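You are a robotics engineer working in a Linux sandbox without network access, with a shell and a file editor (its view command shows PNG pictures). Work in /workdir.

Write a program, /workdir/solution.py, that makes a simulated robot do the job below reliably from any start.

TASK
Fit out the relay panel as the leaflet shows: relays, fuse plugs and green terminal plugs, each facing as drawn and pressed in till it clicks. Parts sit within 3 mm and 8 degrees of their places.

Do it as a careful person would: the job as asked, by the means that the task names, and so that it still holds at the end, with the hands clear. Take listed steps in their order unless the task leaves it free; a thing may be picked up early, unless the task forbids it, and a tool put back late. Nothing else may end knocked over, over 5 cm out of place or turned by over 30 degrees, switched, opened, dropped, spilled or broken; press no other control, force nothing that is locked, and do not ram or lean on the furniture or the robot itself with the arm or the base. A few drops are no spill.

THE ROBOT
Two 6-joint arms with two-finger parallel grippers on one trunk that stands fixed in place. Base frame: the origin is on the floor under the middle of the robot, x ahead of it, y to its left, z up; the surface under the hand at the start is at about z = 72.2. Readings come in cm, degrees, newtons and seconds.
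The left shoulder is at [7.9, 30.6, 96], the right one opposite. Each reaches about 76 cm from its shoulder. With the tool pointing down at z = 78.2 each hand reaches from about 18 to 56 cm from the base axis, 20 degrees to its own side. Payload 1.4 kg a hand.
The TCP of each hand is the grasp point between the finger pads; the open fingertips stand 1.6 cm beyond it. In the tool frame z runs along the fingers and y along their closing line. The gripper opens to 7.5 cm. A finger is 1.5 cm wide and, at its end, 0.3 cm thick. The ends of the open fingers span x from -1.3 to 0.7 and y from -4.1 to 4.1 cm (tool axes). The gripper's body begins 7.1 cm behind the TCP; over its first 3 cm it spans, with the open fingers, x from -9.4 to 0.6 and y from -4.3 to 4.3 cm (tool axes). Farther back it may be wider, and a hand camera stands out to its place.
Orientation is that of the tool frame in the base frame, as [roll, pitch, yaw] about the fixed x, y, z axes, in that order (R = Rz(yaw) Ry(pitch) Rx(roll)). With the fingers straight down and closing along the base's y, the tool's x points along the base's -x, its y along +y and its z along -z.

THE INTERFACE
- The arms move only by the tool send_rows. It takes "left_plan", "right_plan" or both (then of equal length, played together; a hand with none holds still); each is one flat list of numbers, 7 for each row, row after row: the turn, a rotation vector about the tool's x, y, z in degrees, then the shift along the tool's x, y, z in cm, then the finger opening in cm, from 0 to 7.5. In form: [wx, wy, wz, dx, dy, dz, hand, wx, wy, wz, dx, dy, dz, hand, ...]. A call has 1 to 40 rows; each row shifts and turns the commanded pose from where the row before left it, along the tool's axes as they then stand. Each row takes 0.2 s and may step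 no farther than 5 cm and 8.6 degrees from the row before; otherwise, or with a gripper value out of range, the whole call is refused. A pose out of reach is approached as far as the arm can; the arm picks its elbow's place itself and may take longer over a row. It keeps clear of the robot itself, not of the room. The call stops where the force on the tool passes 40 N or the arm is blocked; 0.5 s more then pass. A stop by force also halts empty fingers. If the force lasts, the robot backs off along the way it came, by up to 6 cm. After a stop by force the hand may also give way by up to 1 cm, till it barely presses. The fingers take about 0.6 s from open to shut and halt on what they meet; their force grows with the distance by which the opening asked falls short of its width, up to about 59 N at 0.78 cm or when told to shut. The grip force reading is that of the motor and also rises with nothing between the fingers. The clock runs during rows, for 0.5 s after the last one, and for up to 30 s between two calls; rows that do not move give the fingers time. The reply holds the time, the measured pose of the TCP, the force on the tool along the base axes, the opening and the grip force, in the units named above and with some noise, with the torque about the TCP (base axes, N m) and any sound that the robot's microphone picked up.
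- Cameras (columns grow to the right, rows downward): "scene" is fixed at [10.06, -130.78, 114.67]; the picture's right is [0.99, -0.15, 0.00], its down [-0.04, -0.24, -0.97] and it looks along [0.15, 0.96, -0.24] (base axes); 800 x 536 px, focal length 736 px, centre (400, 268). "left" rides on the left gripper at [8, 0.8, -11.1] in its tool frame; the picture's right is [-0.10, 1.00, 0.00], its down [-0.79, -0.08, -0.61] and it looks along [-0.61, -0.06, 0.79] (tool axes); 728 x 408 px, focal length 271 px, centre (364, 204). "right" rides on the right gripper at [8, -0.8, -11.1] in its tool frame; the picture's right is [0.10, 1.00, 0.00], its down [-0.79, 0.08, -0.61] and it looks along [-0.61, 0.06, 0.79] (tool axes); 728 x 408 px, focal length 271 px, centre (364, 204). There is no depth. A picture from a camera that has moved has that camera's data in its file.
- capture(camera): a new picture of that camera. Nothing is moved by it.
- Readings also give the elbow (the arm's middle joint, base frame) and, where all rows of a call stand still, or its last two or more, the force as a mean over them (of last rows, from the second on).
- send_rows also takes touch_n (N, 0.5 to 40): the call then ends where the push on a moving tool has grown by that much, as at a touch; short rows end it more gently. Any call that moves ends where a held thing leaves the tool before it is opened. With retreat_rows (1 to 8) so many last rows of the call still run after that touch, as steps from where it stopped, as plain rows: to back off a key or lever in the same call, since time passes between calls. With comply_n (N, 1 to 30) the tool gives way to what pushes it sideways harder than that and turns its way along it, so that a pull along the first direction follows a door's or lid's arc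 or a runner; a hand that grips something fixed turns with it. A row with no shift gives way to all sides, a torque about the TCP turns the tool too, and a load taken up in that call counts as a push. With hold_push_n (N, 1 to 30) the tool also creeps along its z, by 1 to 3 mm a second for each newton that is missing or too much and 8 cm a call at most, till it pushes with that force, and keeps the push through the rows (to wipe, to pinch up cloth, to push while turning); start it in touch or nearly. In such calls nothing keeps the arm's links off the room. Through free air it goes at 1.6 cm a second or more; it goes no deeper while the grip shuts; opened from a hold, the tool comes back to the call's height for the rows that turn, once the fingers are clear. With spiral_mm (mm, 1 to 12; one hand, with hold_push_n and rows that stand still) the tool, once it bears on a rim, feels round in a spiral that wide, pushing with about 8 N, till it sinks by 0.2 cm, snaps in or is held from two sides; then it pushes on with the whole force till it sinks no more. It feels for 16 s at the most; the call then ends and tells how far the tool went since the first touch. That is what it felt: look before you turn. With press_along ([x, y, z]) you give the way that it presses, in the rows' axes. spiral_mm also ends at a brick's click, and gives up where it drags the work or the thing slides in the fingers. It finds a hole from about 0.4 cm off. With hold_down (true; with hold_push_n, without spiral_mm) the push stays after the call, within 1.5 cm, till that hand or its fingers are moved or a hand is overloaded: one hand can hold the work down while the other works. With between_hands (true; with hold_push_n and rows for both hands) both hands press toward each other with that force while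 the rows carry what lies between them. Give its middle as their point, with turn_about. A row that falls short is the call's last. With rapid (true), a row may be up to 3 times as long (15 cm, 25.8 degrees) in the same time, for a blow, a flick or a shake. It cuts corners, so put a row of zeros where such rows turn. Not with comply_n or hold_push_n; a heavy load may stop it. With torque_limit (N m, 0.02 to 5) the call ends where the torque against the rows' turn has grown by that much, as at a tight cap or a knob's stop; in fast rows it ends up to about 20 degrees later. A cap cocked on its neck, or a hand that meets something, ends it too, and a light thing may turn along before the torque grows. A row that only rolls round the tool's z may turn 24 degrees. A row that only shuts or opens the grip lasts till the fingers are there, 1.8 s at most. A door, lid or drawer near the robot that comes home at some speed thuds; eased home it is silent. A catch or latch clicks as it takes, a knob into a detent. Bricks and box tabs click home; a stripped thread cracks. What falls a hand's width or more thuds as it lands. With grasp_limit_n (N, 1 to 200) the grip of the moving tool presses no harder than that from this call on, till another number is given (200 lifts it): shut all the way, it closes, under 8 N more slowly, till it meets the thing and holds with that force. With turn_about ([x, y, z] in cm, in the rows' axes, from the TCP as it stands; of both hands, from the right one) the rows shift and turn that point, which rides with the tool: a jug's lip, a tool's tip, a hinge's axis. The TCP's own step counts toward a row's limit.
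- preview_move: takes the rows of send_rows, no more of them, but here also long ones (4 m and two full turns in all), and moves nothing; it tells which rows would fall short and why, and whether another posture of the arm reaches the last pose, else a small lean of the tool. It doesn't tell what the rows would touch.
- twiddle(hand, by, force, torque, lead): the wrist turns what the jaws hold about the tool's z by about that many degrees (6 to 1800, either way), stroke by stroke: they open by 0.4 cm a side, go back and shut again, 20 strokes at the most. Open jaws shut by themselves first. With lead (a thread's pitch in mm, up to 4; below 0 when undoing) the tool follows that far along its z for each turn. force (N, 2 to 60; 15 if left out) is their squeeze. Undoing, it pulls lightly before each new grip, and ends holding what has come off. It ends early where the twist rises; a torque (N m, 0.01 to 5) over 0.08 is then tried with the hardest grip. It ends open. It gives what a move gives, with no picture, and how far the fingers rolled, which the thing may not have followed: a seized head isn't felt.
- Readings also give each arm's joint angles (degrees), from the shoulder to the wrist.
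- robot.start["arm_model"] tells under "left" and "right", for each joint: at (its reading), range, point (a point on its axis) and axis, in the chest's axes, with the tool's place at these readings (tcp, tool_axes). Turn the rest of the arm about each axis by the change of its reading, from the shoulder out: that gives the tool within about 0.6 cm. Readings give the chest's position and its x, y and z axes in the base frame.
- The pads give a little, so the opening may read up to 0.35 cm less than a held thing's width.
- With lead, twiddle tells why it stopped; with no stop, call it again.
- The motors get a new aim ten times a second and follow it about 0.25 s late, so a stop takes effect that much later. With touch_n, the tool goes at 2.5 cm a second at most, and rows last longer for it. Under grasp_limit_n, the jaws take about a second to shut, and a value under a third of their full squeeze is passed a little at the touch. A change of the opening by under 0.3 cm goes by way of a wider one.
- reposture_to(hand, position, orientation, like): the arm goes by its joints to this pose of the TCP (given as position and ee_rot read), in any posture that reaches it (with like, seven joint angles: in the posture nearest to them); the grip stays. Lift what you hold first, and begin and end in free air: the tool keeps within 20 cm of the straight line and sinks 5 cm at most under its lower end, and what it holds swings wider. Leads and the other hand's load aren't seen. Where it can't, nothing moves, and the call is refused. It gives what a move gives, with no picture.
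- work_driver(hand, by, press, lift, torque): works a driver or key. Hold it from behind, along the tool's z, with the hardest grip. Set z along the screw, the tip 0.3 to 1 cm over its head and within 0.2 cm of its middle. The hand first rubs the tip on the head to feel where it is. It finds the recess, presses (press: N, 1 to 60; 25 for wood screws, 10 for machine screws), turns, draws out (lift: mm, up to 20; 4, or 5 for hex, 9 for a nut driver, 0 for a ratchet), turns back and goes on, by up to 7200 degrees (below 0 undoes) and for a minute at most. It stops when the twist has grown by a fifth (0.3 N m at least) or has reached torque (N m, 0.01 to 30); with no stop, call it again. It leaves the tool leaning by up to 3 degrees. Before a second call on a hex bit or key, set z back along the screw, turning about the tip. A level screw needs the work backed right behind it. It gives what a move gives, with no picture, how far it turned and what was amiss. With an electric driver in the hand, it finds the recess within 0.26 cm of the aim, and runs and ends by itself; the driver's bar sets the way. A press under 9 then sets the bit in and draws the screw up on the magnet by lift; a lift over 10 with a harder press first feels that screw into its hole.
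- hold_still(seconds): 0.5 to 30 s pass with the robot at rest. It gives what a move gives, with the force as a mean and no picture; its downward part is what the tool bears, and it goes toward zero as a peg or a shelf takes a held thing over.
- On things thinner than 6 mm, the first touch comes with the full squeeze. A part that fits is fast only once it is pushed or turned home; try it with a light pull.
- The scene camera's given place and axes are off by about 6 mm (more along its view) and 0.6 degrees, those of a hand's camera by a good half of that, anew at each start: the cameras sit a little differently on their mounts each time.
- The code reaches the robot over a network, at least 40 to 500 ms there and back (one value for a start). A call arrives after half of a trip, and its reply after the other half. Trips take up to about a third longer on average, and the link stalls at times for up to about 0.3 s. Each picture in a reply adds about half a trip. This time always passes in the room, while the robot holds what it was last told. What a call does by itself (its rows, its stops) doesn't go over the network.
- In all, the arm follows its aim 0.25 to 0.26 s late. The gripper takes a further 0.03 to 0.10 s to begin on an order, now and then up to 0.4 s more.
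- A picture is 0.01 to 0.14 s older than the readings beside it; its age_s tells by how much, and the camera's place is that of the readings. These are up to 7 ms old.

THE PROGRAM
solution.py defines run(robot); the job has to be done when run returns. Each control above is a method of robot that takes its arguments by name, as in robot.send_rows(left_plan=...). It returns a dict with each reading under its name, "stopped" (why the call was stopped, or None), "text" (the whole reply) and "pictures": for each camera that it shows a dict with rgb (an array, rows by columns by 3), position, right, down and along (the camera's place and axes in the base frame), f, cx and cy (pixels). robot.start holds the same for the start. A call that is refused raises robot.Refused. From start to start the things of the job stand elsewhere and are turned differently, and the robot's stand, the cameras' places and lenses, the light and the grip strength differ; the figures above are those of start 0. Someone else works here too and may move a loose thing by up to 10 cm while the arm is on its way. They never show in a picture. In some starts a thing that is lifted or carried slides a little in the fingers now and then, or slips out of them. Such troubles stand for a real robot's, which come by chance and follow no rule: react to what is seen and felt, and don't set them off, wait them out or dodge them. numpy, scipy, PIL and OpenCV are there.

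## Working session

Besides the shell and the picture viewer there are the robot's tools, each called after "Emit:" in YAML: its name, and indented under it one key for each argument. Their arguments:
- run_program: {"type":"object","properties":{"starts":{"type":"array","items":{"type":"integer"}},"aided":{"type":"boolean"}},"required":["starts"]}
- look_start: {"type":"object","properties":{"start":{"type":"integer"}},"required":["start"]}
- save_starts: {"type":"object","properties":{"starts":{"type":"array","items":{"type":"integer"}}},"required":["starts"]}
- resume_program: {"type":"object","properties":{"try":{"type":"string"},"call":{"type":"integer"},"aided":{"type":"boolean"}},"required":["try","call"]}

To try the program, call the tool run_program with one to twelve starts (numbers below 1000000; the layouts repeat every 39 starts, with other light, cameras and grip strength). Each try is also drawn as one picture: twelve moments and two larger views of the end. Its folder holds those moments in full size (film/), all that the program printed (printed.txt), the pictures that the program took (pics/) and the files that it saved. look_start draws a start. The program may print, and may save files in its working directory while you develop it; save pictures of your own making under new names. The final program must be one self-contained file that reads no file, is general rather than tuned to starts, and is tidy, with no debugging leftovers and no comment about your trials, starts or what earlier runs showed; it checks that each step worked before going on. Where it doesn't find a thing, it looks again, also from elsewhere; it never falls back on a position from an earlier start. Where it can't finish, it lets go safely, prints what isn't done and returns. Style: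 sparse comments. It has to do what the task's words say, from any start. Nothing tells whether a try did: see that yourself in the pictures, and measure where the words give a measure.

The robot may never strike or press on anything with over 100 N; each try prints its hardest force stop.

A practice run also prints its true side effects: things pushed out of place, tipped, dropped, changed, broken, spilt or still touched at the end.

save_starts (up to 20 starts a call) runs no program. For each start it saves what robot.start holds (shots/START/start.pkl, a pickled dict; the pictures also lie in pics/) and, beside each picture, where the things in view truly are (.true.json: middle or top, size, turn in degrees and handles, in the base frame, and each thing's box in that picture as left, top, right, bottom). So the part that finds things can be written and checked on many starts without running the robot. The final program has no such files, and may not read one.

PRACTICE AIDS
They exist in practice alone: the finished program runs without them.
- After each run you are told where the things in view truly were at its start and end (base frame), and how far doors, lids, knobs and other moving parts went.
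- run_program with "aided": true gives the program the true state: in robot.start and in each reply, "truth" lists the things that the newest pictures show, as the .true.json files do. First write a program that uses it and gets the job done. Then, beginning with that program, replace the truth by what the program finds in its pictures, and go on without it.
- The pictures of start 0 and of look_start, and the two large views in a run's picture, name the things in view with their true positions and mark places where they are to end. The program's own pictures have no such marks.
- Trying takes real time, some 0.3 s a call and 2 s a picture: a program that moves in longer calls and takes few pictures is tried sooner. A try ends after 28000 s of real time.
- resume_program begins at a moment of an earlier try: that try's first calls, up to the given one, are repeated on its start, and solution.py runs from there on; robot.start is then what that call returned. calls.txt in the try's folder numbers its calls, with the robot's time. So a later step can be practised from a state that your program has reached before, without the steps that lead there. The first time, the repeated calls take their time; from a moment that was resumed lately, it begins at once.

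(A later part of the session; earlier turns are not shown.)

```bash
cd /workdir && cat src/h_world.py src/i_plan.py
```

```text
# ---------------------------------------------------------------- the bench and what is on it

class Seat:
    def __init__(self, name, colour, kind, place):
        self.name, self.colour, self.kind, self.T = name, colour, kind, pose(p=place)
        self.filled = False


def leaflet_steps():
    relays = [Seat(f"K{k + 1}", colour, RELAY, (x, 4, 4))
              for k, (x, colour) in enumerate(zip(SOCKET_X, ("orange", "blue", "blue", "orange", "purple")))]
    fuses = [Seat("F1", "red", FUSE, (-9.2, -4.2, 3.7)), Seat("F2", "yellow", FUSE, (-5.4, -4.2, 3.7))]
    plugs = [Seat(f"X{k + 1}", "green", PLUGS[ways], (x, -4.5, 3.62))
             for k, (x, ways) in enumerate(((-0.6, 3), (3.7, 5), (8.3, 4)))]
    return [relays, fuses, plugs]


class Loose:
    """A loose part: its colour, where it was seen, and how it lies once it has been examined."""

    def __init__(self, colour, place):
        self.colour, self.place = colour, place
        self.weight, self.votes, self.tries, self.guess = 0.0, 0, 0, None

    @property
    def box(self):
        if self.guess:
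            return self.guess.T, self.guess.kind.bounds
        half = np.array([2, 2, 2.4 if KINDS[self.colour][0] is RELAY else 1.6])
        return pose(p=self.place), [-half, half]


SHEET = pose(turn(X, 63.2))
SHEET_SWATCHES = [
    ("light", apply(SHEET, grid(np.linspace(-20, 20, 11), (0.8,), (0,))), 1),
    ("light", apply(SHEET, grid((-20.2, 20.2), (4, 8, 12, 17, 22), (0,))), 1),
    ("mat", apply(SHEET, grid(np.linspace(-18, 18, 5), (3, 10, 20), (0,))), -1),
    ("mat", grid(np.linspace(-20, 20, 11), (-1.2,), (0,)), 1.5),
    ("mat", apply(SHEET, grid((-22.5, 22.5), (0, 3, 6), (0,))), 0.7)]
CHART_ORIGIN, CHART_STEP = np.array([14.0, -62.0]), 0.4
CHART = grid(np.arange(170), np.arange(310)).reshape(170, 310, 2) * CHART_STEP + CHART_ORIGIN


def chart(pictures, colour, height):
    """The table from above: how much of this colour the pictures show at a height."""
    points = np.dstack([CHART, np.full(CHART.shape[:2], TABLE + height)])
    total, weights = 0, 1e-9
    for picture in pictures:
        uv, rays = picture.project(points), points - picture.camera[:3, 3]
        weight = sample(picture.clear * (1.05 - picture.share("dark")), uv) * (rays[..., 2] / length(rays) ** 2) ** 4
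        total, weights = total + weight * sample(picture.share(colour), uv), weights + weight
    return total / weights


class Bench:
    def __init__(self, robot):
        self.robot = robot
        self.arms = [Arm(robot, name) for name in SIDES]
        for arm in self.arms:
            arm.pair = self.arms
        self.calibration = Calibration([arm.model for arm in self.arms])
        self.steps = leaflet_steps()
        self.seats = sum(self.steps, [])
        self.loose, self.strips, self.sheet, self.bare = [], [], None, None
        self.cleared = []
        self.random = np.random.default_rng(1)

    def other(self, arm):
        return self.arms[arm is self.arms[0]]

    def obstacles(self, arm=None, without=None):
        """All that is in the way, with the other arm if an arm is named."""
        items = [(pose(p=TABLE * Z), [(-200, -200, -20), (200, 200, 0)]),
                 (pose(p=self.arms[0].model.shoulder * (1, 0, 1)), [(-30, -45, -11.5), (9.5, 45, -6)]),
                 (pose(p=TABLE * Z), [(82, -80, 0), (120, 80, 14)])]
        items += self.strips + [part.box for part in self.loose if part is not without]
        if self.sheet is not None:
            items.append((self.sheet @ SHEET, [(-21.5, -0.3, -25), (21.5, 30.2, 0.4)]))
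        if self.calibration.place is not None:
            panel = self.calibration.panel
            items += [(panel, [b[0] * (1, 1, 0), b[1]]) for b in PANEL.boxes if b[1, 2] - b[0, 2] > 0.05]
            items += [(panel @ seat.T, seat.kind.bounds) for seat in self.seats if seat.filled and seat is not without]
        return Obstacles(items + (arm_boxes(self.other(arm)) if arm else []))

    def travel(self, arm, goal):
        obstacles = self.obstacles(arm)
        way = find_way(arm, goal, obstacles, 1.8) or find_way(arm, goal, obstacles, 0.6)
        if way is None:
            raise Trouble("no free way")
        before = way[-2] if len(way) > 1 else arm.q
        ease = min(0.5, 0.03 / (np.abs(way[-1] - before).max() + 1e-9))
        arm.follow([*way[:-1], way[-1] + ease * (before - way[-1]), way[-1]])

    def park(self, arm):
        if length(arm.rest[:3, 3] - arm.tool[:3, 3]) > 6:
            self.travel(arm, arm.rest)
            arm.repose(arm.q)

    def snap(self, arm):
        data = self.robot.capture(camera=arm.name)["pictures"][arm.name]
        picture = Picture(data, arm.tool @ arm.mount, arm.mount, arm.opening)
        picture.arm, picture.q, picture.slack, picture.panel = arm, arm.q, arm.slack, None
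        return picture

    def without_parts(self, picture):
        """The picture with held and fitted parts masked."""
        picture = picture.copy()
        for arm in self.arms:
            if arm.held:
                picture.hide(apply(arm.tool @ arm.held.T, grid(*arm.held.kind.bounds.T)))
        for seat in self.seats:
            if seat.filled:
                picture.hide(apply(self.calibration.panel @ seat.T, seat.kind.corners[0] * 1.1))
        return picture

    def measure_panel(self, picture, search=False):
        """Finds the panel in a picture and learns from it; picture.panel is then the panel as that arm has it."""
        arm, calibration = picture.arm, self.calibration
        state = arm.model, picture.q, picture.slack, arm.mount
        picture.camera = arm.model.tool(picture.q, picture.slack) @ arm.mount
        view, known = self.without_parts(picture), len(calibration.views[self.arms.index(arm)])
        found = False
        if known:
            expected, spread = calibration.expect(*state)
            for radii in ((7, 5, 3, 2, 2), (16, 12, 9, 6, 4, 3, 2, 2)):
                camera, information, count, share = track_panel(view, expected, expected, np.linalg.inv(spread) / 4, radii)
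                found = count >= 90 and share > 0.58
                if found or count < 90:
                    break
        if search and not found:
            camera, information, count, share = search_panel(view)
            found = count >= 220 and share > 0.64
            if found and known > 4:
                calibration.move_panel(picture.camera @ inv(camera))
        if found:
            calibration.add(*state, camera, information)
            picture.camera = arm.model.tool(picture.q, picture.slack) @ arm.mount
            picture.panel = picture.camera @ inv(camera)
        return found

    def look(self, arm, search=False):
        picture = self.snap(arm)
        self.measure_panel(picture, search)
        return picture

    def viewpoint(self, arm, target, distance, preference, margin=2.0, lean=12):
        """A free tool pose that shows the target, cheapest by preference(joint angles, lines of sight)."""
        yaw, pitch, roll = self.random.uniform((-180, -45, -lean), (180, 25, lean), (900, 3)).T
        R = turn(Z, yaw) @ DOWN @ turn(X, roll) @ turn(Y, pitch)
        sight = arm.mount[:3, :3] @ unit(np.array([0, -0.36, 1]))
        obstacles = self.obstacles(arm)
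        for extra in (0, 3, 7, 12):
            poses = pose(R, target - R @ (arm.mount[:3, 3] + sight * (distance + extra)))
            q = arm.model.rough_joints(poses)
            usable = np.flatnonzero((leeway(q) > 8) & (R[:, 2] @ sight < -0.4))
            for k in usable[np.argsort(preference(q[usable], R[usable] @ sight))][:60]:
                line = np.linspace(apply(poses[k], arm.mount[:3, 3]), target, 12)[:8]
                if clearance(arm, poses[k], arm.grip, obstacles, arm.held) > margin and obstacles.gap(balls_at(line, 1.5)) > 0:
                    return poses[k]
        raise Trouble("nowhere to look from")

    def overview(self, arm):
        pictures, arm.grip = [], 7.5
        for x, y, z, yaw, pitch in ((25, 36, 25, -10, 0), (26, 10, 25, -20, 0), (40, 16, 26, 10, -12),
                                    (44, 40, 25, 25, -12), (46, 32, 23, -80, -12), (27, 41, 25, 15, 0)):
            T = pose(turn(Z, yaw * arm.side) @ DOWN @ turn(Y, pitch), (x, y * arm.side, TABLE + z))
            arm.follow([arm.model.joints(T).clip(LOWER + 0.05, UPPER - 0.05)], still=2)
            pictures.append(self.snap(arm))
        return pictures

    def calibrate(self, arm, pictures):
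        """Views the panel in postures that differ as much as they can."""
        views = self.calibration.views[self.arms.index(arm)]

        def novelty(q, sight):
            seen = np.array([view[0] for view in views] or [arm.q])
            return 2 * np.maximum(sight[:, 2] + 0.75, 0) - length((q[:, None] - seen) * (1, 1, 1, 1, 1.5, 0.6)).min(1)

        for distance in (32, 30, 28, 26, 24, 24, 30, 27):
            if len(views) < 7:
                margin = 2.5 if len(views) > 2 else 3.9
                self.travel(arm, self.viewpoint(arm, apply(self.calibration.panel, 2 * Z), distance, novelty, margin, 25))
                pictures.append(self.look(arm, search=True))
        if len(views) < 3:
            raise Trouble("the panel is not seen well enough")
        for picture in pictures:
            if picture.arm is arm and picture.panel is None:
                self.measure_panel(picture)

    def survey(self):
        """Looks over the whole table from both hands."""
        first = self.bare is None
        pictures = []
        for arm in self.arms:
            own = self.overview(arm)
            pictures += own
            if first:
                arm.mount = fit_mount(own, arm.side)
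            for picture in own:
                picture.mask_hand(arm.mount)
            if first or not any([self.measure_panel(picture) for picture in own]):
                any(self.measure_panel(picture, search=True) for picture in own[1:] + own[:1])
        if self.calibration.place is None:
            raise Trouble("the panel is not found")
        if first:
            self.find_sheet(pictures)
            for arm in self.arms:
                self.calibrate(arm, pictures)
                self.park(arm)
        self.find_sheet(pictures)
        self.find_strips(pictures)
        self.bare = chart(pictures, "mat", 0) > 0.5
        self.loose = []
        for picture in sorted(pictures, key=lambda picture: picture.camera[2, 2]):
            self.note_parts(picture)

    def find_sheet(self, pictures):
        for picture in pictures:
            picture.camera = picture.arm.model.tool(picture.q, picture.slack) @ picture.arm.mount

        def score(placings):
            return sum(likeness(picture, SHEET_SWATCHES, placings) for picture in pictures)

        placings = flat_pose(grid(np.arange(40, 95, 1.5), np.arange(-30, 31, 4), np.arange(-120, -59, 6)))
        self.sheet, _ = climb(score, placings[score(placings).argmax()], (0, 0, 0.05, 2, 1, 0))

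    def find_strips(self, pictures):
        mask = cv2.morphologyEx((chart(pictures, "pink", 1.4) > 0.4).astype(np.uint8), cv2.MORPH_CLOSE, np.ones((3, 3)))
        self.strips = []
        for outline in cv2.findContours(mask, cv2.RETR_EXTERNAL, cv2.CHAIN_APPROX_NONE)[0]:
            if cv2.contourArea(outline) * CHART_STEP ** 2 > 20:
                (x, y), (a, b), yaw = cv2.minAreaRect(CHART[outline[:, 0, 1], outline[:, 0, 0]].astype(np.float32))
                self.strips.append((flat_pose((x, y, yaw)), [(-a / 2, -b / 2, 0), (a / 2, b / 2, 1.4)]))

    def on_bench(self, place):
        if not (16 < place[0] < 80 and abs(place[1]) < 62):
            return False
        x, y, _ = apply(inv(self.sheet), place)
        u, v, _ = apply(inv(self.calibration.panel), place)
        return (abs(x) > 21 or y < 0) and (abs(u) > 12 or abs(v) > 8)

    def note_parts(self, picture, known=None):
        """Brings the list of loose parts up to date with a picture."""
        picture = self.without_parts(picture)
        if known:
            picture.hide(apply(known.guess.T, known.guess.kind.corners.reshape(-1, 3)))
        for colour in KINDS:
            parts = [part for part in self.loose if part.colour == colour and part is not known]
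            for place in filter(self.on_bench, spot_parts(picture, colour)):
                part = min(parts, key=lambda part: length((part.place - place)[:2]), default=None)
                if part is None or length((part.place - place)[:2]) > 3:
                    part = Loose(colour, place)
                    self.loose.append(part)
                else:
                    parts.remove(part)
                ray = place - picture.camera[:3, 3]
                whole = picture.sees(place + grid((-2, 2), (-2, 2), (0,))).all()
                weight = (ray[2] / length(ray) ** 2) ** 4 * (1 if whole else 0.02)
                part.weight, part.votes = part.weight + weight, min(part.votes + 1, 4)
                if part.guess is None:
                    part.place = part.place + (place - part.place) * weight / part.weight
            for part in parts:
                spots = part.place + grid((-0.6, 0.6), (-0.6, 0.6), (0,))
                if picture.sees(spots).all() and sample(picture.share("mat"), picture.project(spots)).min() > 0.6:
                    part.votes -= 4 if length(part.place - picture.camera[:3, 3]) < 30 else 2
        self.loose = [part for part in self.loose if part.votes > 0]

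    def free_spots(self, without=None):
        """Places on the bare mat with room around them, and how much room."""
        bare = self.bare.copy()
        for place in self.cleared:
            bare |= length(CHART - place[:2]) < 3.5
        room = cv2.distanceTransform(np.pad(bare, 1).astype(np.uint8), cv2.DIST_L2, 3)[1:-1:7, 1:-1:7].ravel() * CHART_STEP
        spots = balls_at(CHART[::7, ::7].reshape(-1, 2), TABLE + 0.5)
        room = np.minimum(room, self.obstacles(without=without).distances(spots)[1:].min(0))
        keep = (room > 3.5) & (spots[:, 0] > 22) & (spots[:, 0] < 58) & (np.abs(spots[:, 1]) < 45)
        return spots[keep], room[keep]
# ---------------------------------------------------------------- choosing grasps

PAD = np.array([-0.1, 0, 0.8])
FINGER_END = np.array([[-0.55, 0, 1.6], [0.6, 0, 1.6], [-2, 0, 0]])
TILTS = (0, -12, 12, -22, 22, -31, 31, -38, -44, -50)
# How far down the body the fingers reach to plug a part in, and how far up those that hand it over.
HEAD_FLOOR = {RELAY: 1.1, FUSE: 0.7, **dict.fromkeys(PLUGS.values(), 0.5)}
TAIL_CEILING = {RELAY: 1.9, FUSE: 1.3, **dict.fromkeys(PLUGS.values(), 0.75)}
NEVER = 1000.0


def grasp_pose(closing, up, tilt, over, floor):
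    """The tool in a part's frame: pads over a point, finger ends at a level; a negative tilt lowers the camera."""
    approach = turn(closing, tilt) @ -up
    R = np.c_[np.cross(closing, approach), closing, approach]
    p = over - R @ PAD
    return pose(R, p + up * (floor - p @ up - (FINGER_END @ R.T @ up).min()))


def span(kind, G):
    return np.abs(G[:3, 1]) @ np.ptp(kind.bounds, axis=0)


def tilt_cost(degrees):
    return (degrees / 30) ** 2


def head_grasps(kind, floor, closings=(X, -X, Y, -Y)):
    return [grasp_pose(closing, Z, tilt, kind.centre, floor) for closing in closings for tilt in TILTS]


def tail_top(kind, G):
    """How far toward the head the fingers of a grasp cover a part."""
    points = apply(G, FINGER[FINGER[:, 2] > -1, :3] * (1, 0, 1))
    return points[(np.abs(points[:, :2]) < kind.size[:2] / 2 + 0.6).all(1), 2].max(initial=0)


def tail_grasps(kind, up):
    """Grasps from above, with their costs, that leave the head of a lying part free for the other hand."""
    if up[2] < -0.5:
        return [(grasp_pose(closing, up, 0, kind.centre, -TAIL_CEILING[kind]), 0) for closing in (X, -X, Y, -Y)]
    floor = max(0.28 - np.abs(up) @ kind.size / 2, -0.8)
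    grasps = [(grasp_pose(np.cross(Z, up), up, tilt, kind.centre, floor), 2 * tilt_cost(tilt)) for tilt in (0, -12, 12, -22)]
    return [(shifted(G, Z * (TAIL_CEILING[kind] - tail_top(kind, G))), cost) for G, cost in grasps]


def carry_grasps(guess):
    """Any grasp from above that will move a part, with its cost; skew ones turn it as they shut."""
    kind, up = guess.kind, guess.T[2, :3]
    levels = kind.corners[0] @ up
    floors = [max(levels.min() + 0.28, levels.max() - 2.4), levels.mean() - 0.1]
    grasps = []
    for axis, sign in product(np.eye(3), (1, -1)):
        slope = abs(axis @ up)
        if slope < 0.55:
            over = kind.bounds.mean(0) if axis[2] else kind.centre
            for skew, tilt, (rank, floor) in product((0, 18, -18, 34, -34), TILTS, enumerate(floors)):
                closing = turn(up, skew) @ unit(axis - up * (axis @ up)) * sign
                cost = tilt_cost(tilt) + abs(skew) / 6 + 2 * axis[2] + 1.5 * rank + 8 * slope
                grasps.append((grasp_pose(closing, up, tilt, over, floor), cost))
    return grasps


def rest_of(T):
    return int((RESTS[:, 2] @ T[2, :3]).argmax())


def strain(arm, *poses):
    """The cost of being near a joint limit or at full stretch at any of these tool poses."""
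    q = arm.model.rough_joints(np.array(poses))
    room = np.minimum(leeway(q), 4.5 * spare_reach(arm.model.link_angles(np.array(poses)))).min(0)
    return np.where(room > 2.5, 3 * np.maximum(1 - room / 22, 0) ** 2, NEVER)


class Planner:
    """Finds the cheapest way for a part to one of some seats: straight, by the other hand, or by the table."""

    def __init__(self, bench, kind, seats, part=None):
        self.bench, self.kind, self.part = bench, kind, part
        self.obstacles = bench.obstacles(without=part)
        self.goals = [(seat, seat.T @ flip) for seat in seats if seat.kind is kind for flip in symmetries(kind)]
        self.finishes, self.stages = {}, {}

    def crowding(self, arm, T, G, rise, spare=(2.2, 1.5, 1.0, 0.6)):
        """The cost of what is near the hand as it comes down to a pose, and the best opening for it."""
        best = NEVER, 0
        for extra in spare:
            opening = span(self.kind, G) + extra
            gap = min(clearance(arm, shifted(T, Z * h), opening, self.obstacles) for h in (0, rise / 2, rise))
            if gap > -0.12:
                best = min(best, (12 * max(0.18 - gap, 0) + 2.5 * max(1.5 - extra, 0), opening))
            if gap > 0.18 or gap < -1:
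                break
        return best

    def finish(self, arm, G):
        """Plugging in with this grasp: cost, seat, and the part's pose in the panel's frame."""
        key = arm.name, G.round(3).tobytes()
        if key not in self.finishes:
            options = [(NEVER, None, None)]
            tilt = np.degrees(np.arccos(np.clip(-G[2, 2], -1, 1)))
            if tilt < 58 and apply(G, FINGER_END)[:, 2].min() > 0.1:
                for seat, goal in self.goals:
                    T = self.bench.calibration.panel @ goal @ G
                    cost = strain(arm, shifted(T, -0.7 * Z), shifted(T, 3 * Z)) + 1.5 * tilt_cost(tilt)
                    if cost < NEVER:
                        options.append((cost + self.crowding(arm, T, G, 3, (1.5, 1.0, 0.6))[0], seat, goal))
            self.finishes[key] = min(options, key=lambda option: option[0])
        return self.finishes[key]

    def takeover(self, giver, G, like=None):
        """The cheapest grasp with which the other hand can take the part from this one and plug it in."""
        kind, taker = self.kind, self.bench.other(giver)
        theirs = moved(G, hand_balls(giver, span(kind, G) + 1))
        options = []
        for closing in (X, -X, Y, -Y):
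            crossed = abs(closing @ G[:3, 1]) < 0.5
            floor = tail_top(kind, G) - (np.clip(span(kind, G) - 1.85, -0.12, 0.6) if crossed else -0.25)
            floor = max(floor, HEAD_FLOOR[kind])
            if kind.size[2] - floor > 0.55 and abs(G[2, 1]) < 0.5:
                options += [(self.finish(taker, H)[0] + (2 if crossed else 3), H) for H in head_grasps(kind, floor, [closing])]
        for cost, H in sorted(options, key=lambda option: option[0]):
            if cost < NEVER and (like is None or angle_between(H, like) < 15):
                ours = moved(H, hand_balls(taker, span(kind, H) + 1.6))
                if min(gap_between(a[a[:, 3] > 0.15], b) for a, b in ((ours, theirs), (theirs, ours))) > 0.3:
                    return cost, H
        return NEVER, None

    def meeting(self, giver, G, H):
        """A pose of the part in the air where both hands can hold it, low over bare mat if possible."""
        taker, random = self.bench.other(giver), self.bench.random
        places = random.uniform((24, -18, TABLE + 8), (48, 18, TABLE + 22), (60000, 3))
        P = pose(Rotation.from_quat(random.normal(size=(len(places), 4))).as_matrix(), places)
        P = P[strain(giver, P @ G) < 1.2]
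        back = pose(p=-4 * Z)
        cost = strain(giver, P @ G, P @ G @ back) + strain(taker, P @ H, P @ H @ back)
        P, cost = P[cost < 3], cost[cost < 3]
        under = balls_at(P[:, :2, 3], TABLE + 0.5)
        cost += 0.1 * (P[:, 2, 3] - TABLE) - 0.25 * self.obstacles.distances(under)[1:].min(0).clip(0, 6)
        cost += 0.3 * np.maximum(29 - P[:, 0, 3], 0) + 1.5 * (P @ H @ taker.mount)[:, 2, 2]
        for T in P[np.argsort(cost)][:150]:
            hands = (giver, T @ G), (taker, T @ H)
            if all(clearance(arm, S @ step, 4.5, self.obstacles) > 2.2 for arm, S in hands for step in (np.eye(4), back)):
                bodies = [np.vstack([link_balls(arm, S), moved(S, hand_balls(arm, 4.5))]) for arm, S in hands]
                if min(gap_between(a[:len(LINK_BALLS)], b) for a, b in (bodies, bodies[::-1])) > 4:
                    return T
        raise Trouble("no room to change hands")

    def routes(self, rest):
        """Arms, grasps and costs that bring a part from this way of resting to its seat without putting it down."""
        routes = []
        for arm in self.bench.arms:
            if rest == 0:
                routes += [(arm, G, self.finish(arm, G)[0]) for G in head_grasps(self.kind, HEAD_FLOOR[self.kind])]
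            else:
                routes += [(arm, G, cost + self.takeover(arm, G)[0]) for G, cost in tail_grasps(self.kind, RESTS[rest, 2])]
        return [route for route in routes if route[2] < NEVER]

    def stage(self, rest):
        """Poses on free mat, what it costs to go on from each, and by which route."""
        if rest not in self.stages:
            spots, room = self.bench.free_spots(self.part)
            yaws = np.arange(0, 360, 15)
            places = np.repeat(spots, len(yaws), 0)
            P = resting(self.kind, np.tile(turn(Z, yaws) @ RESTS[rest], (len(spots), 1, 1)), places)
            routes = self.routes(rest)
            costs = np.array([cost + strain(arm, P @ G) for arm, G, cost in routes] + [14 + 0.3 * length(places[:, :2] - (30, 0))])
            cramped = np.repeat(0.5 * np.maximum(6.5 - room, 0), len(yaws))
            self.stages[rest] = P, costs.min(0) + cramped, [(routes + [None])[k] for k in costs.argmin(0)]
        return self.stages[rest]

    def put_down(self, arm, G, T):
        """The cheapest pose on the table for a part that is now at T, held with this grasp."""
        P, onward, routes = self.stage(rest_of(T))
        costs = onward + strain(arm, P @ G) + 0.02 * length(P[:, :3, 3] - T[:3, 3])
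        for k in np.argsort(costs + self.bench.random.uniform(0, 0.4, len(costs)))[:200:4]:
            steps = [(arm, G)] + ([routes[k][:2]] if routes[k] else [])
            if costs[k] < NEVER and all(self.lift_needed(a, P[k] @ S, S) < 0.8 for a, S in steps):
                return costs[k] + 3, shifted(P[k], Z * self.lift_needed(arm, P[k] @ G, G))
        return NEVER, None

    def lift_needed(self, arm, T, G):
        opening = span(self.kind, G) + 2
        lift = max(0.1 - clearance(arm, T, opening, self.obstacles), 0)
        return lift if lift == 0 or clearance(arm, shifted(T, Z * lift), opening, self.obstacles) > 0.05 else NEVER

    def pick(self, guess, shake=0.0):
        """The cheapest way to pick the part up: cost, arm, grasp and opening."""
        best = NEVER, None, None, 0
        rest, arms = rest_of(guess.T), self.bench.arms
        direct = self.routes(rest) if RESTS[rest, 2] @ guess.T[2, :3] > 0.9 else []
        carrying = [(arm, G, cost) for G, cost in carry_grasps(guess) for arm in arms]
        for options in (direct, carrying):
            least = 0 if options is direct else 3 + min([route[2] for route in direct], default=0)
            if least >= best[0]:
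                break
            costs = [cost + strain(arm, guess.T @ G, shifted(guess.T @ G, 3.5 * Z)) + shake * self.bench.random.random()
                     for arm, G, cost in options]
            for k in np.argsort(costs):
                arm, G, _ = options[k]
                if costs[k] + least >= best[0]:
                    break
                cost, opening = self.crowding(arm, guess.T @ G, G, 3.5)
                cost += costs[k]
                if options is carrying and cost + least < best[0]:
                    least = 3 + self.stage(rest)[1].min(initial=NEVER)
                    cost += self.put_down(arm, G, guess.T)[0]
                if cost < best[0]:
                    best = cost, arm, G, opening
        return best
```

```bash
cd /workdir && cat src/j_skills.py src/k_main.py dev/hook.py
```

```text
# ---------------------------------------------------------------- handling the parts

PAD_GIVE = 0.1
# Where the foot is aimed in turn, from the middle of its socket, and how hard it is then pressed.
TOUCHES = [(0, 0, 18), (0, 0, 22), (0.2, 0, 20), (-0.2, 0, 20), (0, 0.2, 20), (0, -0.2, 20), (0, 0, 28)]


class Held(Guess):
    """A part in the hand; its pose is given in the tool's frame."""

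    def __init__(self, kind, T, colour):
        axis = np.abs(T[1, :3]).argmax()
        normal, middle = T[:3, axis] * np.sign(T[1, axis]), kind.bounds.mean(0)
        R = rot(unit(np.cross(normal, Y)) * np.arccos(min(normal[1], 1))) @ T[:3, :3]
        super().__init__(kind, pose(R, apply(T, middle) * (1, 0, 1) - R @ middle))
        self.colour = colour

    @property
    def width(self):
        return span(self.kind, inv(self.T)) - PAD_GIVE


class Fitter(Bench):
    def clear_for(self, arm):
        self.park(self.other(arm))
        return arm

    def close_look(self, arm, place, earlier=()):
        """A picture of a place from nearby, and from another side than earlier ones."""
        def preference(q, sight):
            cost = 0.5 * length(q - arm.q) + 6 * np.abs(sight[:, 2] + 0.88)
            return cost + sum(2 * unit(sight[:, :2]) @ unit((place - p.camera[:3, 3])[:2]) for p in earlier)

        self.travel(arm, self.viewpoint(arm, place, 19, preference))
        return self.look(arm)

    def examine(self, part, kinds):
        """Finds out how a loose part lies; gives the ranked guesses."""
        arm = self.clear_for(self.arms[int(part.place[1] < 0)])
        picture = self.close_look(arm, part.place)
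        part.guess = None
        self.note_parts(picture)
        if part not in self.loose:
            raise Trouble("the part is no longer there")
        guesses = identify(picture, part.colour, kinds, part.place, self.on_strip(part.place))
        show(picture, 'examine', part.colour, guesses)
        pictures = [picture]
        while guesses[1].cost - guesses[0].cost < 0.6 and len(pictures) < 3:
            pictures.append(self.close_look(arm, guesses[0].centre, pictures))
            guesses = self.review(part, guesses, pictures[-1])
        part.guess, part.place = guesses[0], guesses[0].centre
        self.note_parts(pictures[-1], part)
        return guesses

    def on_strip(self, place):
        return bool(self.strips) and Obstacles(self.strips).distances(np.r_[place[:2], TABLE + 0.7][None]).min() < -0.3

    def review(self, part, guesses, picture):
        place = guesses[0].centre
        guesses = match_outlines(picture, part.colour, guesses[:14], place, 1.2)
        guesses = rank_guesses(guesses, [picture], part.colour, place, ON_TABLE)
        show(picture, 'review', part.colour, guesses, guesses[0].centre - place)
        return guesses

    def reach_round(self, arm, T, rise, spare):
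        """Brings the open fingers round a part, from where they stand clear of it."""
        above, back = shifted(T, rise), 1.2 * unit(rise)
        arm.go(above)
        trim = arm.settle(above, PAD, back, (0.5, max(spare - 0.3, 0.15), 0.5))
        arm.go(shifted(T, trim))
        arm.settle(T, PAD, back, (0.14, 0.25, 0.16), trim)
        say('reached', twist_between(T, arm.tool)[3:], trim)

    def pick(self, part, seats):
        checkpoint(self, 'pick', part, seats)
        part.tries += 1
        guesses = self.examine(part, {seat.kind: None for seat in seats})
        cost, arm, G, opening = Planner(self, part.guess.kind, seats, part).pick(part.guess, 2 * (part.tries - 1))
        if arm is None:
            raise Trouble("no way to grasp it")
        say('pick', arm.name, cost, G[:3, 1], G[:3, 2], opening)
        self.clear_for(arm)
        T = part.guess.T @ G
        rise = apply(part.guess.T, grid(*part.guess.kind.bounds.T))[:, 2].max() + 0.5 - apply(T, FINGER_END)[:, 2].min()
        arm.grip = opening
        self.travel(arm, shifted(T, Z * (rise + 0.9)))
        picture = self.look(arm)
        guess = self.review(part, guesses, picture)[0]
        if not guess.same_as(part.guess) or snugness(guess.kind, guess.T, picture, part.colour) < 0.3:
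            part.guess = None
            self.note_parts(picture)
            raise Trouble("it does not lie as it seemed to")
        flip = min(symmetries(guess.kind), key=lambda S: angle_between(guess.T @ S, part.guess.T))
        self.reach_round(arm, guess.T @ flip @ G, Z * rise, (opening - span(guess.kind, G)) / 2)
        in_hand = inv(arm.tool) @ guess.T
        arm.set_grip(0, 4)
        held = min((Held(seat.kind, in_hand, part.colour) for seat in seats),
                   key=lambda held: abs(held.width - arm.opening) + 0.01 * (held.kind is not guess.kind))
        say('shut', arm.opening, held.width, held.kind.name)
        if abs(held.width - arm.opening) > 0.22:
            arm.set_grip(opening, 3)
            arm.go(shifted(arm.tool, Z * (rise + 1)))
            raise Trouble("the grasp missed")
        arm.held = held
        self.loose.remove(part)
        self.cleared.append(part.place)
        arm.go(shifted(arm.tool, 3.5 * Z))
        self.see_held(arm, self.look(arm))
        return arm

    def see_held(self, arm, picture):
        """Finds how the part sits in the fingers; it may have slid since the last picture."""
        held, view = arm.held, picture.copy()
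        view.camera = arm.mount
        view.mask_hand(arm.mount, fingers=False)
        firm = refine_part(held, [view], held.colour, FIRM, (2.5, 2, 1.5))[0]
        slid = refine_part(held, [view], held.colour, IN_HAND, (9, 6, 4, 2.5, 2, 1.5))[0]
        scores = [snugness(held.kind, T, view, held.colour) for T in (firm, slid)]
        T = slid if scores[1] > scores[0] + 0.08 else firm
        show(picture, 'held', held.colour, [Guess(held.kind, arm.tool @ T)], np.array(scores), np.degrees(rotvec(T @ inv(held.T))), apply(T, held.kind.centre) - held.centre, arm.opening)
        held.T = T

    def hand_over(self, giver, H, planner):
        checkpoint(self, 'hand over', giver)
        taker, held = self.other(giver), giver.held
        kind, G = held.kind, inv(held.T)
        P = planner.meeting(giver, G, H)
        say('meet', P[:3, 3], H[:3, 1], H[:3, 2], tail_top(kind, G))
        self.travel(giver, P @ G)
        self.see_held(giver, self.look(giver))
        H = planner.takeover(giver, inv(held.T), like=H)[1]
        if H is None:
            raise Trouble("the part has slid")
        taker.grip = span(kind, H) + 1.6
        self.travel(taker, giver.tool @ held.T @ shifted(H, 7 * Z))
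        shift, rise = np.zeros(3), kind.size[2] + 0.4 - apply(H, FINGER_END)[:, 2].min()
        try:
            for extra in (2.5, 0.4):
                taker.go(shifted(giver.tool @ held.T, shift) @ shifted(H, (rise + extra) * Z))
                shift = self.see_offered(giver, shift, self.look(taker))
            offered = shifted(giver.tool @ held.T, shift)
            self.reach_round(taker, offered @ H, rise * offered[:3, 2], 0.8)
            taken = Held(kind, inv(taker.tool) @ shifted(giver.tool @ held.T, shift), held.colour)
            taker.set_grip(0, 4)
            say('taken', taker.opening, taken.width, self.snap(giver).width)
            if abs(taken.width - taker.opening) > 0.3:
                raise Trouble("the other hand missed the part")
        except Trouble:
            taker.set_grip(span(kind, H) + 1.6, 3)
            taker.go(shifted(taker.tool, 5 * P[:3, 2]))
            raise
        giver.held, taker.held = None, taken
        giver.set_grip(span(kind, G) + 1.4, 3)
        giver.go(shifted(giver.tool @ pose(p=-4 * Z), -1.5 * P[:3, 2]))
        self.park(giver)
        self.see_held(taker, self.look(taker))

    def see_offered(self, giver, shift, picture):
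        """How far the part in one hand is, for the other hand's camera, from where its own arm has it."""
        held = giver.held
        guess = Guess(held.kind, shifted(giver.tool @ held.T, shift))
        guess = match_outlines(picture, held.colour, [guess], guess.centre, 1.0, facing=True)[0]
        for _ in range(2):
            view, tool = picture.copy(), guess.T @ inv(held.T)
            eye = apply(inv(tool), view.camera[:3, 3])
            for rim in finger_rims(giver.opening):
                if eye[1] / rim[4, 1] > 1:
                    view.hide(apply(tool, np.vstack([rim, rim[-1] * (1, 0, 1) + rim[4] * Y])))
            guess = rank_guesses([guess], [view], held.colour, guess.centre, stiffness(1, 0.3), (8, 5, 3, 2.5, 2, 1.5))[0]
        show(picture, 'offered', held.colour, [guess], guess.centre - apply(giver.tool, held.centre), angle_between(guess.T, giver.tool @ held.T))
        return guess.centre - apply(giver.tool, held.centre)

    def put_down(self, arm, P):
        say('put down', P[:3, 3])
        held = arm.held
        self.travel(arm, shifted(P @ inv(held.T), 2 * Z))
        self.see_held(arm, self.look(arm))
        arm.go(shifted(P @ inv(held.T), 0.8 * Z))
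        arm.go(shifted(P @ inv(held.T), -0.25 * Z), 0.3)
        part = Loose(held.colour, apply(P, held.kind.centre))
        part.votes, part.guess = 4, Guess(held.kind, P)
        self.loose.insert(0, part)
        self.let_go(arm, 2)

    def let_go(self, arm, wider):
        arm.held = None
        arm.send([arm.q])
        arm.set_grip(arm.opening + wider, 3)
        arm.go(shifted(arm.tool, 3.5 * Z))

    def sight_seat(self, arm, goal):
        """The pose that the held part is to have, as this arm has it."""
        picture = self.look(arm, search=True)
        self.see_held(arm, picture)
        P = (self.calibration.panel if picture.panel is None else picture.panel) @ goal
        say('sight', twist_between(P, arm.tool @ arm.held.T) * ([57.3] * 3 + [1] * 3), picture.panel is not None and twist_between(self.calibration.panel @ goal, P)[3:])
        if length(twist_between(P, arm.tool @ arm.held.T)[3:5]) > 2 or angle_between(P, arm.tool @ arm.held.T) > 12:
            raise Trouble("the part is not over its seat")
        return P

    def touch_down(self, arm, T, foot, trim):
        """Sets the foot down lightly till it lands close enough; gives the aim's correction."""
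        sink = arm.model.joints(shifted(T, -0.45 * Z)) - arm.model.joints(T)
        for k in range(8):
            arm.approach(shifted(T, trim), foot, 1.5 * Z, [sink])
            miss = apply(arm.tool, foot) - apply(T, foot)
            say('touch', miss, arm.heard)
            trim = trim - beyond_scatter(miss * (1, 1, 0)) - Z * max(miss[2] + 0.1, 0)
            if arm.clicked or length(miss[:2]) < 0.11 + 0.015 * k and miss[2] < 0.05:
                break
        return trim

    def press(self, arm, foot, most):
        rest = arm.aim
        for forces in ((3, 6, 9, 12, 14), np.linspace(15, most, 4)):
            if not arm.clicked:
                arm.send([rest + arm.lean(-force * Z, foot) for force in forces], 1)
                say('press', forces[-1], arm.force, arm.heard, apply(arm.tool, foot))
        arm.send([(arm.aim + arm.q) / 2, arm.q], 1)

    def plug_in(self, arm, seat, goal):
        held = arm.held
        self.travel(arm, self.calibration.panel @ shifted(goal, (FOOT + 1.6) * Z) @ inv(held.T))
        checkpoint(self, 'plug in ' + seat.name, arm, seat, goal)
        trim, arm.heard = np.zeros(3), ""
        for x, y, force in TOUCHES:
            P = self.sight_seat(arm, goal)
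            foot = apply(held.T, -FOOT * Z)
            fast = (inv(P) @ arm.tool @ held.T)[2, 3] < 0.2
            if not fast:
                trim = self.touch_down(arm, P @ pose(p=(x, y, FOOT)) @ inv(held.T), foot, trim)
            self.press(arm, foot, force)
            if fast or arm.clicked:
                seat.filled = True
                say('seated', seat.name, self.sight_seat(arm, goal)[2, 3])
                self.let_go(arm, 1.1)
                return
            arm.go(shifted(arm.tool, 1.7 * Z))
        raise Trouble("it does not click in")
# ---------------------------------------------------------------- the job

class Job(Fitter):
    @property
    def holder(self):
        return next((arm for arm in self.arms if arm.held), None)

    def carry_on(self, arm, seats, give_up=False):
        """Takes the held part one stage further."""
        held = self.clear_for(arm).held
        planner = Planner(self, held.kind, [seat for seat in seats if seat.colour == held.colour])
        G = inv(held.T)
        finish, seat, goal = planner.finish(arm, G)
        takeover, H = planner.takeover(arm, G)
        put_down, P = planner.put_down(arm, G, arm.tool @ held.T)
        say('next', finish, takeover, put_down)
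        if P is not None and (give_up or put_down + 1 < min(finish, takeover)):
            self.put_down(arm, P)
        elif finish < min(takeover + 1, NEVER):
            self.plug_in(arm, seat, goal)
        elif H is not None:
            self.hand_over(arm, H, planner)
        else:
            raise Trouble("no way on with this grasp")

    def fetch(self, seats):
        colours = {seat.colour for seat in seats}
        parts = [part for part in self.loose if part.colour in colours and part.tries < 4]
        if not parts:
            for arm in self.arms:
                self.park(arm)
            self.survey()
            return
        part = min(parts, key=lambda part: part.tries + 1.5 * (part.votes < 3))
        self.pick(part, [seat for seat in seats if seat.colour == part.colour])

    def do_step(self, step):
        setbacks = 0
        for _ in range(12 + 8 * len(step)):
            seats = [seat for seat in step if not seat.filled]
            if not seats:
                return
            try:
                if self.holder:
                    self.carry_on(self.holder, seats, give_up=setbacks > 1)
                else:
                    self.fetch(seats)
                setbacks = 0
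            except Trouble as trouble:
                print("Trying again:", trouble)
                say('TROUBLE', trouble)
                setbacks += 1

    def report(self):
        missing = [f"{seat.name} ({seat.colour} {seat.kind.name})" for seat in self.seats if not seat.filled]
        print("Not fitted: " + ", ".join(missing) if missing else "All parts have clicked in.")


def run(robot):
    job = Job(robot)
    for arm in job.arms:
        arm.repose(arm.model.joints(arm.rest))
    for step in job.steps:
        job.do_step(step)
    for arm in job.arms:
        job.park(arm)
    job.report()
import pickle as _pk, time as _tm, os as _os
np.set_printoptions(precision=2,suppress=True,linewidth=190)
LOG=[];CALLS=[];_snap=Bench.snap;_T0=_tm.process_time();_N=[0]
def _s(self,arm):
    p=_snap(self,arm);p.n=len(LOG);LOG.append(p);p.held=[(a.name,a.held.kind.name,a.held.T.copy(),a.tool,a.held.colour) for a in self.arms if a.held]
    for o in LOG[-45:-40]:o.cache.clear()
    return p
Bench.snap=_s
def say(*a): print(f'[{len(LOG)-1} c{_N[0]} {_tm.process_time()-_T0:.0f}]',*a,file=open('say.txt','a') if _os.path.basename(_os.getcwd())!='tmp' else None)
class Tap:
    def __init__(s,r):s._r=r;s.start=r.start;s.Refused=r.Refused
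    def __getattr__(s,n):
        def f(**k):
            _N[0]+=1;r=getattr(s._r,n)(**k)
            CALLS.append(dict(n=_N[0],call=n,pic=len(LOG),args={a:v for a,v in k.items() if not a.endswith('plan')},hands=[a[:-5] for a in k if a.endswith('plan')],aim={a.name:a.aim.copy() for a in s.bench.arms},r={a:v for a,v in r.items() if a!='pictures'}));return r
        return f
_init=Bench.__init__
def _i(self,robot):
    t=Tap(robot);_init(self,t);t.bench=self;globals()['BENCH']=self
Bench.__init__=_i
def _ids():return {**{k.name:k for k in [RELAY,FUSE,*PLUGS.values()]},**{n:c for n,c in globals().items() if isinstance(c,type) and c.__module__==__name__}}
def _enc(o,memo,ids):
    if id(o) in ids:return ('@id',ids[id(o)])
    if isinstance(o,Tap):return ('@robot',)
    if isinstance(o,Picture):return None
    if type(o).__module__==__name__:
        if id(o) in memo:return ('@ref',id(o))
        memo.add(id(o));return ('@obj',type(o).__name__,id(o),{k:_enc(v,memo,ids) for k,v in vars(o).items()})
    if isinstance(o,(list,tuple)):return type(o)(_enc(v,memo,ids) for v in o)
    if isinstance(o,dict):return {k:_enc(v,memo,ids) for k,v in o.items() if k!='pictures'}
    return o
def _dec(o,memo,tap):
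    if isinstance(o,tuple) and o and isinstance(o[0],str) and o[0][:1]=='@':
        if o[0]=='@id':return _ids()[o[1]]
        if o[0]=='@robot':return tap
        if o[0]=='@ref':return memo[o[1]]
        x=memo[o[2]]=object.__new__(_ids()[o[1]]);vars(x).update(_dec(o[3],memo,tap));return x
    if isinstance(o,(list,tuple)):return type(o)(_dec(v,memo,tap) for v in o)
    if isinstance(o,dict):return {k:_dec(v,memo,tap) for k,v in o.items()}
    return o
def checkpoint(b,tag,*more):
    say('checkpoint',tag,_N[0]);_pk.dump(_enc((b,*more),set(),{id(v):k for k,v in _ids().items()}),open(f'ck{_N[0]}.pkl','wb'))
def restore(robot,path):
    t=Tap(robot);x=_dec(_pk.load(open(path,'rb')),{},t);t.bench=globals()['BENCH']=x[0];return x
def save(b,**k):
    _pk.dump(dict(pics=[dict(h=p.arm.name,f=p.f,q=p.q,slack=p.slack,panel=p.panel,camera=p.camera,mount=p.arm.mount,width=p.width,held=p.held,**getattr(p,'extra',{})) for p in LOG],calls=CALLS,
      views=b.calibration.views,place=b.calibration.place,errors=[a.model.errors for a in b.arms],bare=b.bare,sheet=b.sheet,strips=b.strips,**k),open('log.pkl','wb'))
def show(p,tag,colour,g,*more):
    p.extra=dict(fit=(g[0].kind.name,g[0].T),tag=tag,colour=colour)
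    say(tag,colour,[(x.kind.name[:5],rest_of(x.T),round(float(x.cost),2)) for x in g[:3]] if len(g)>1 else '','snug %.2f'%snugness(g[0].kind,g[0].T,p,colour) if tag!='held' else '',*more)
_run=run
def run(robot):
    try:_run(robot)
    finally:save(BENCH)
```

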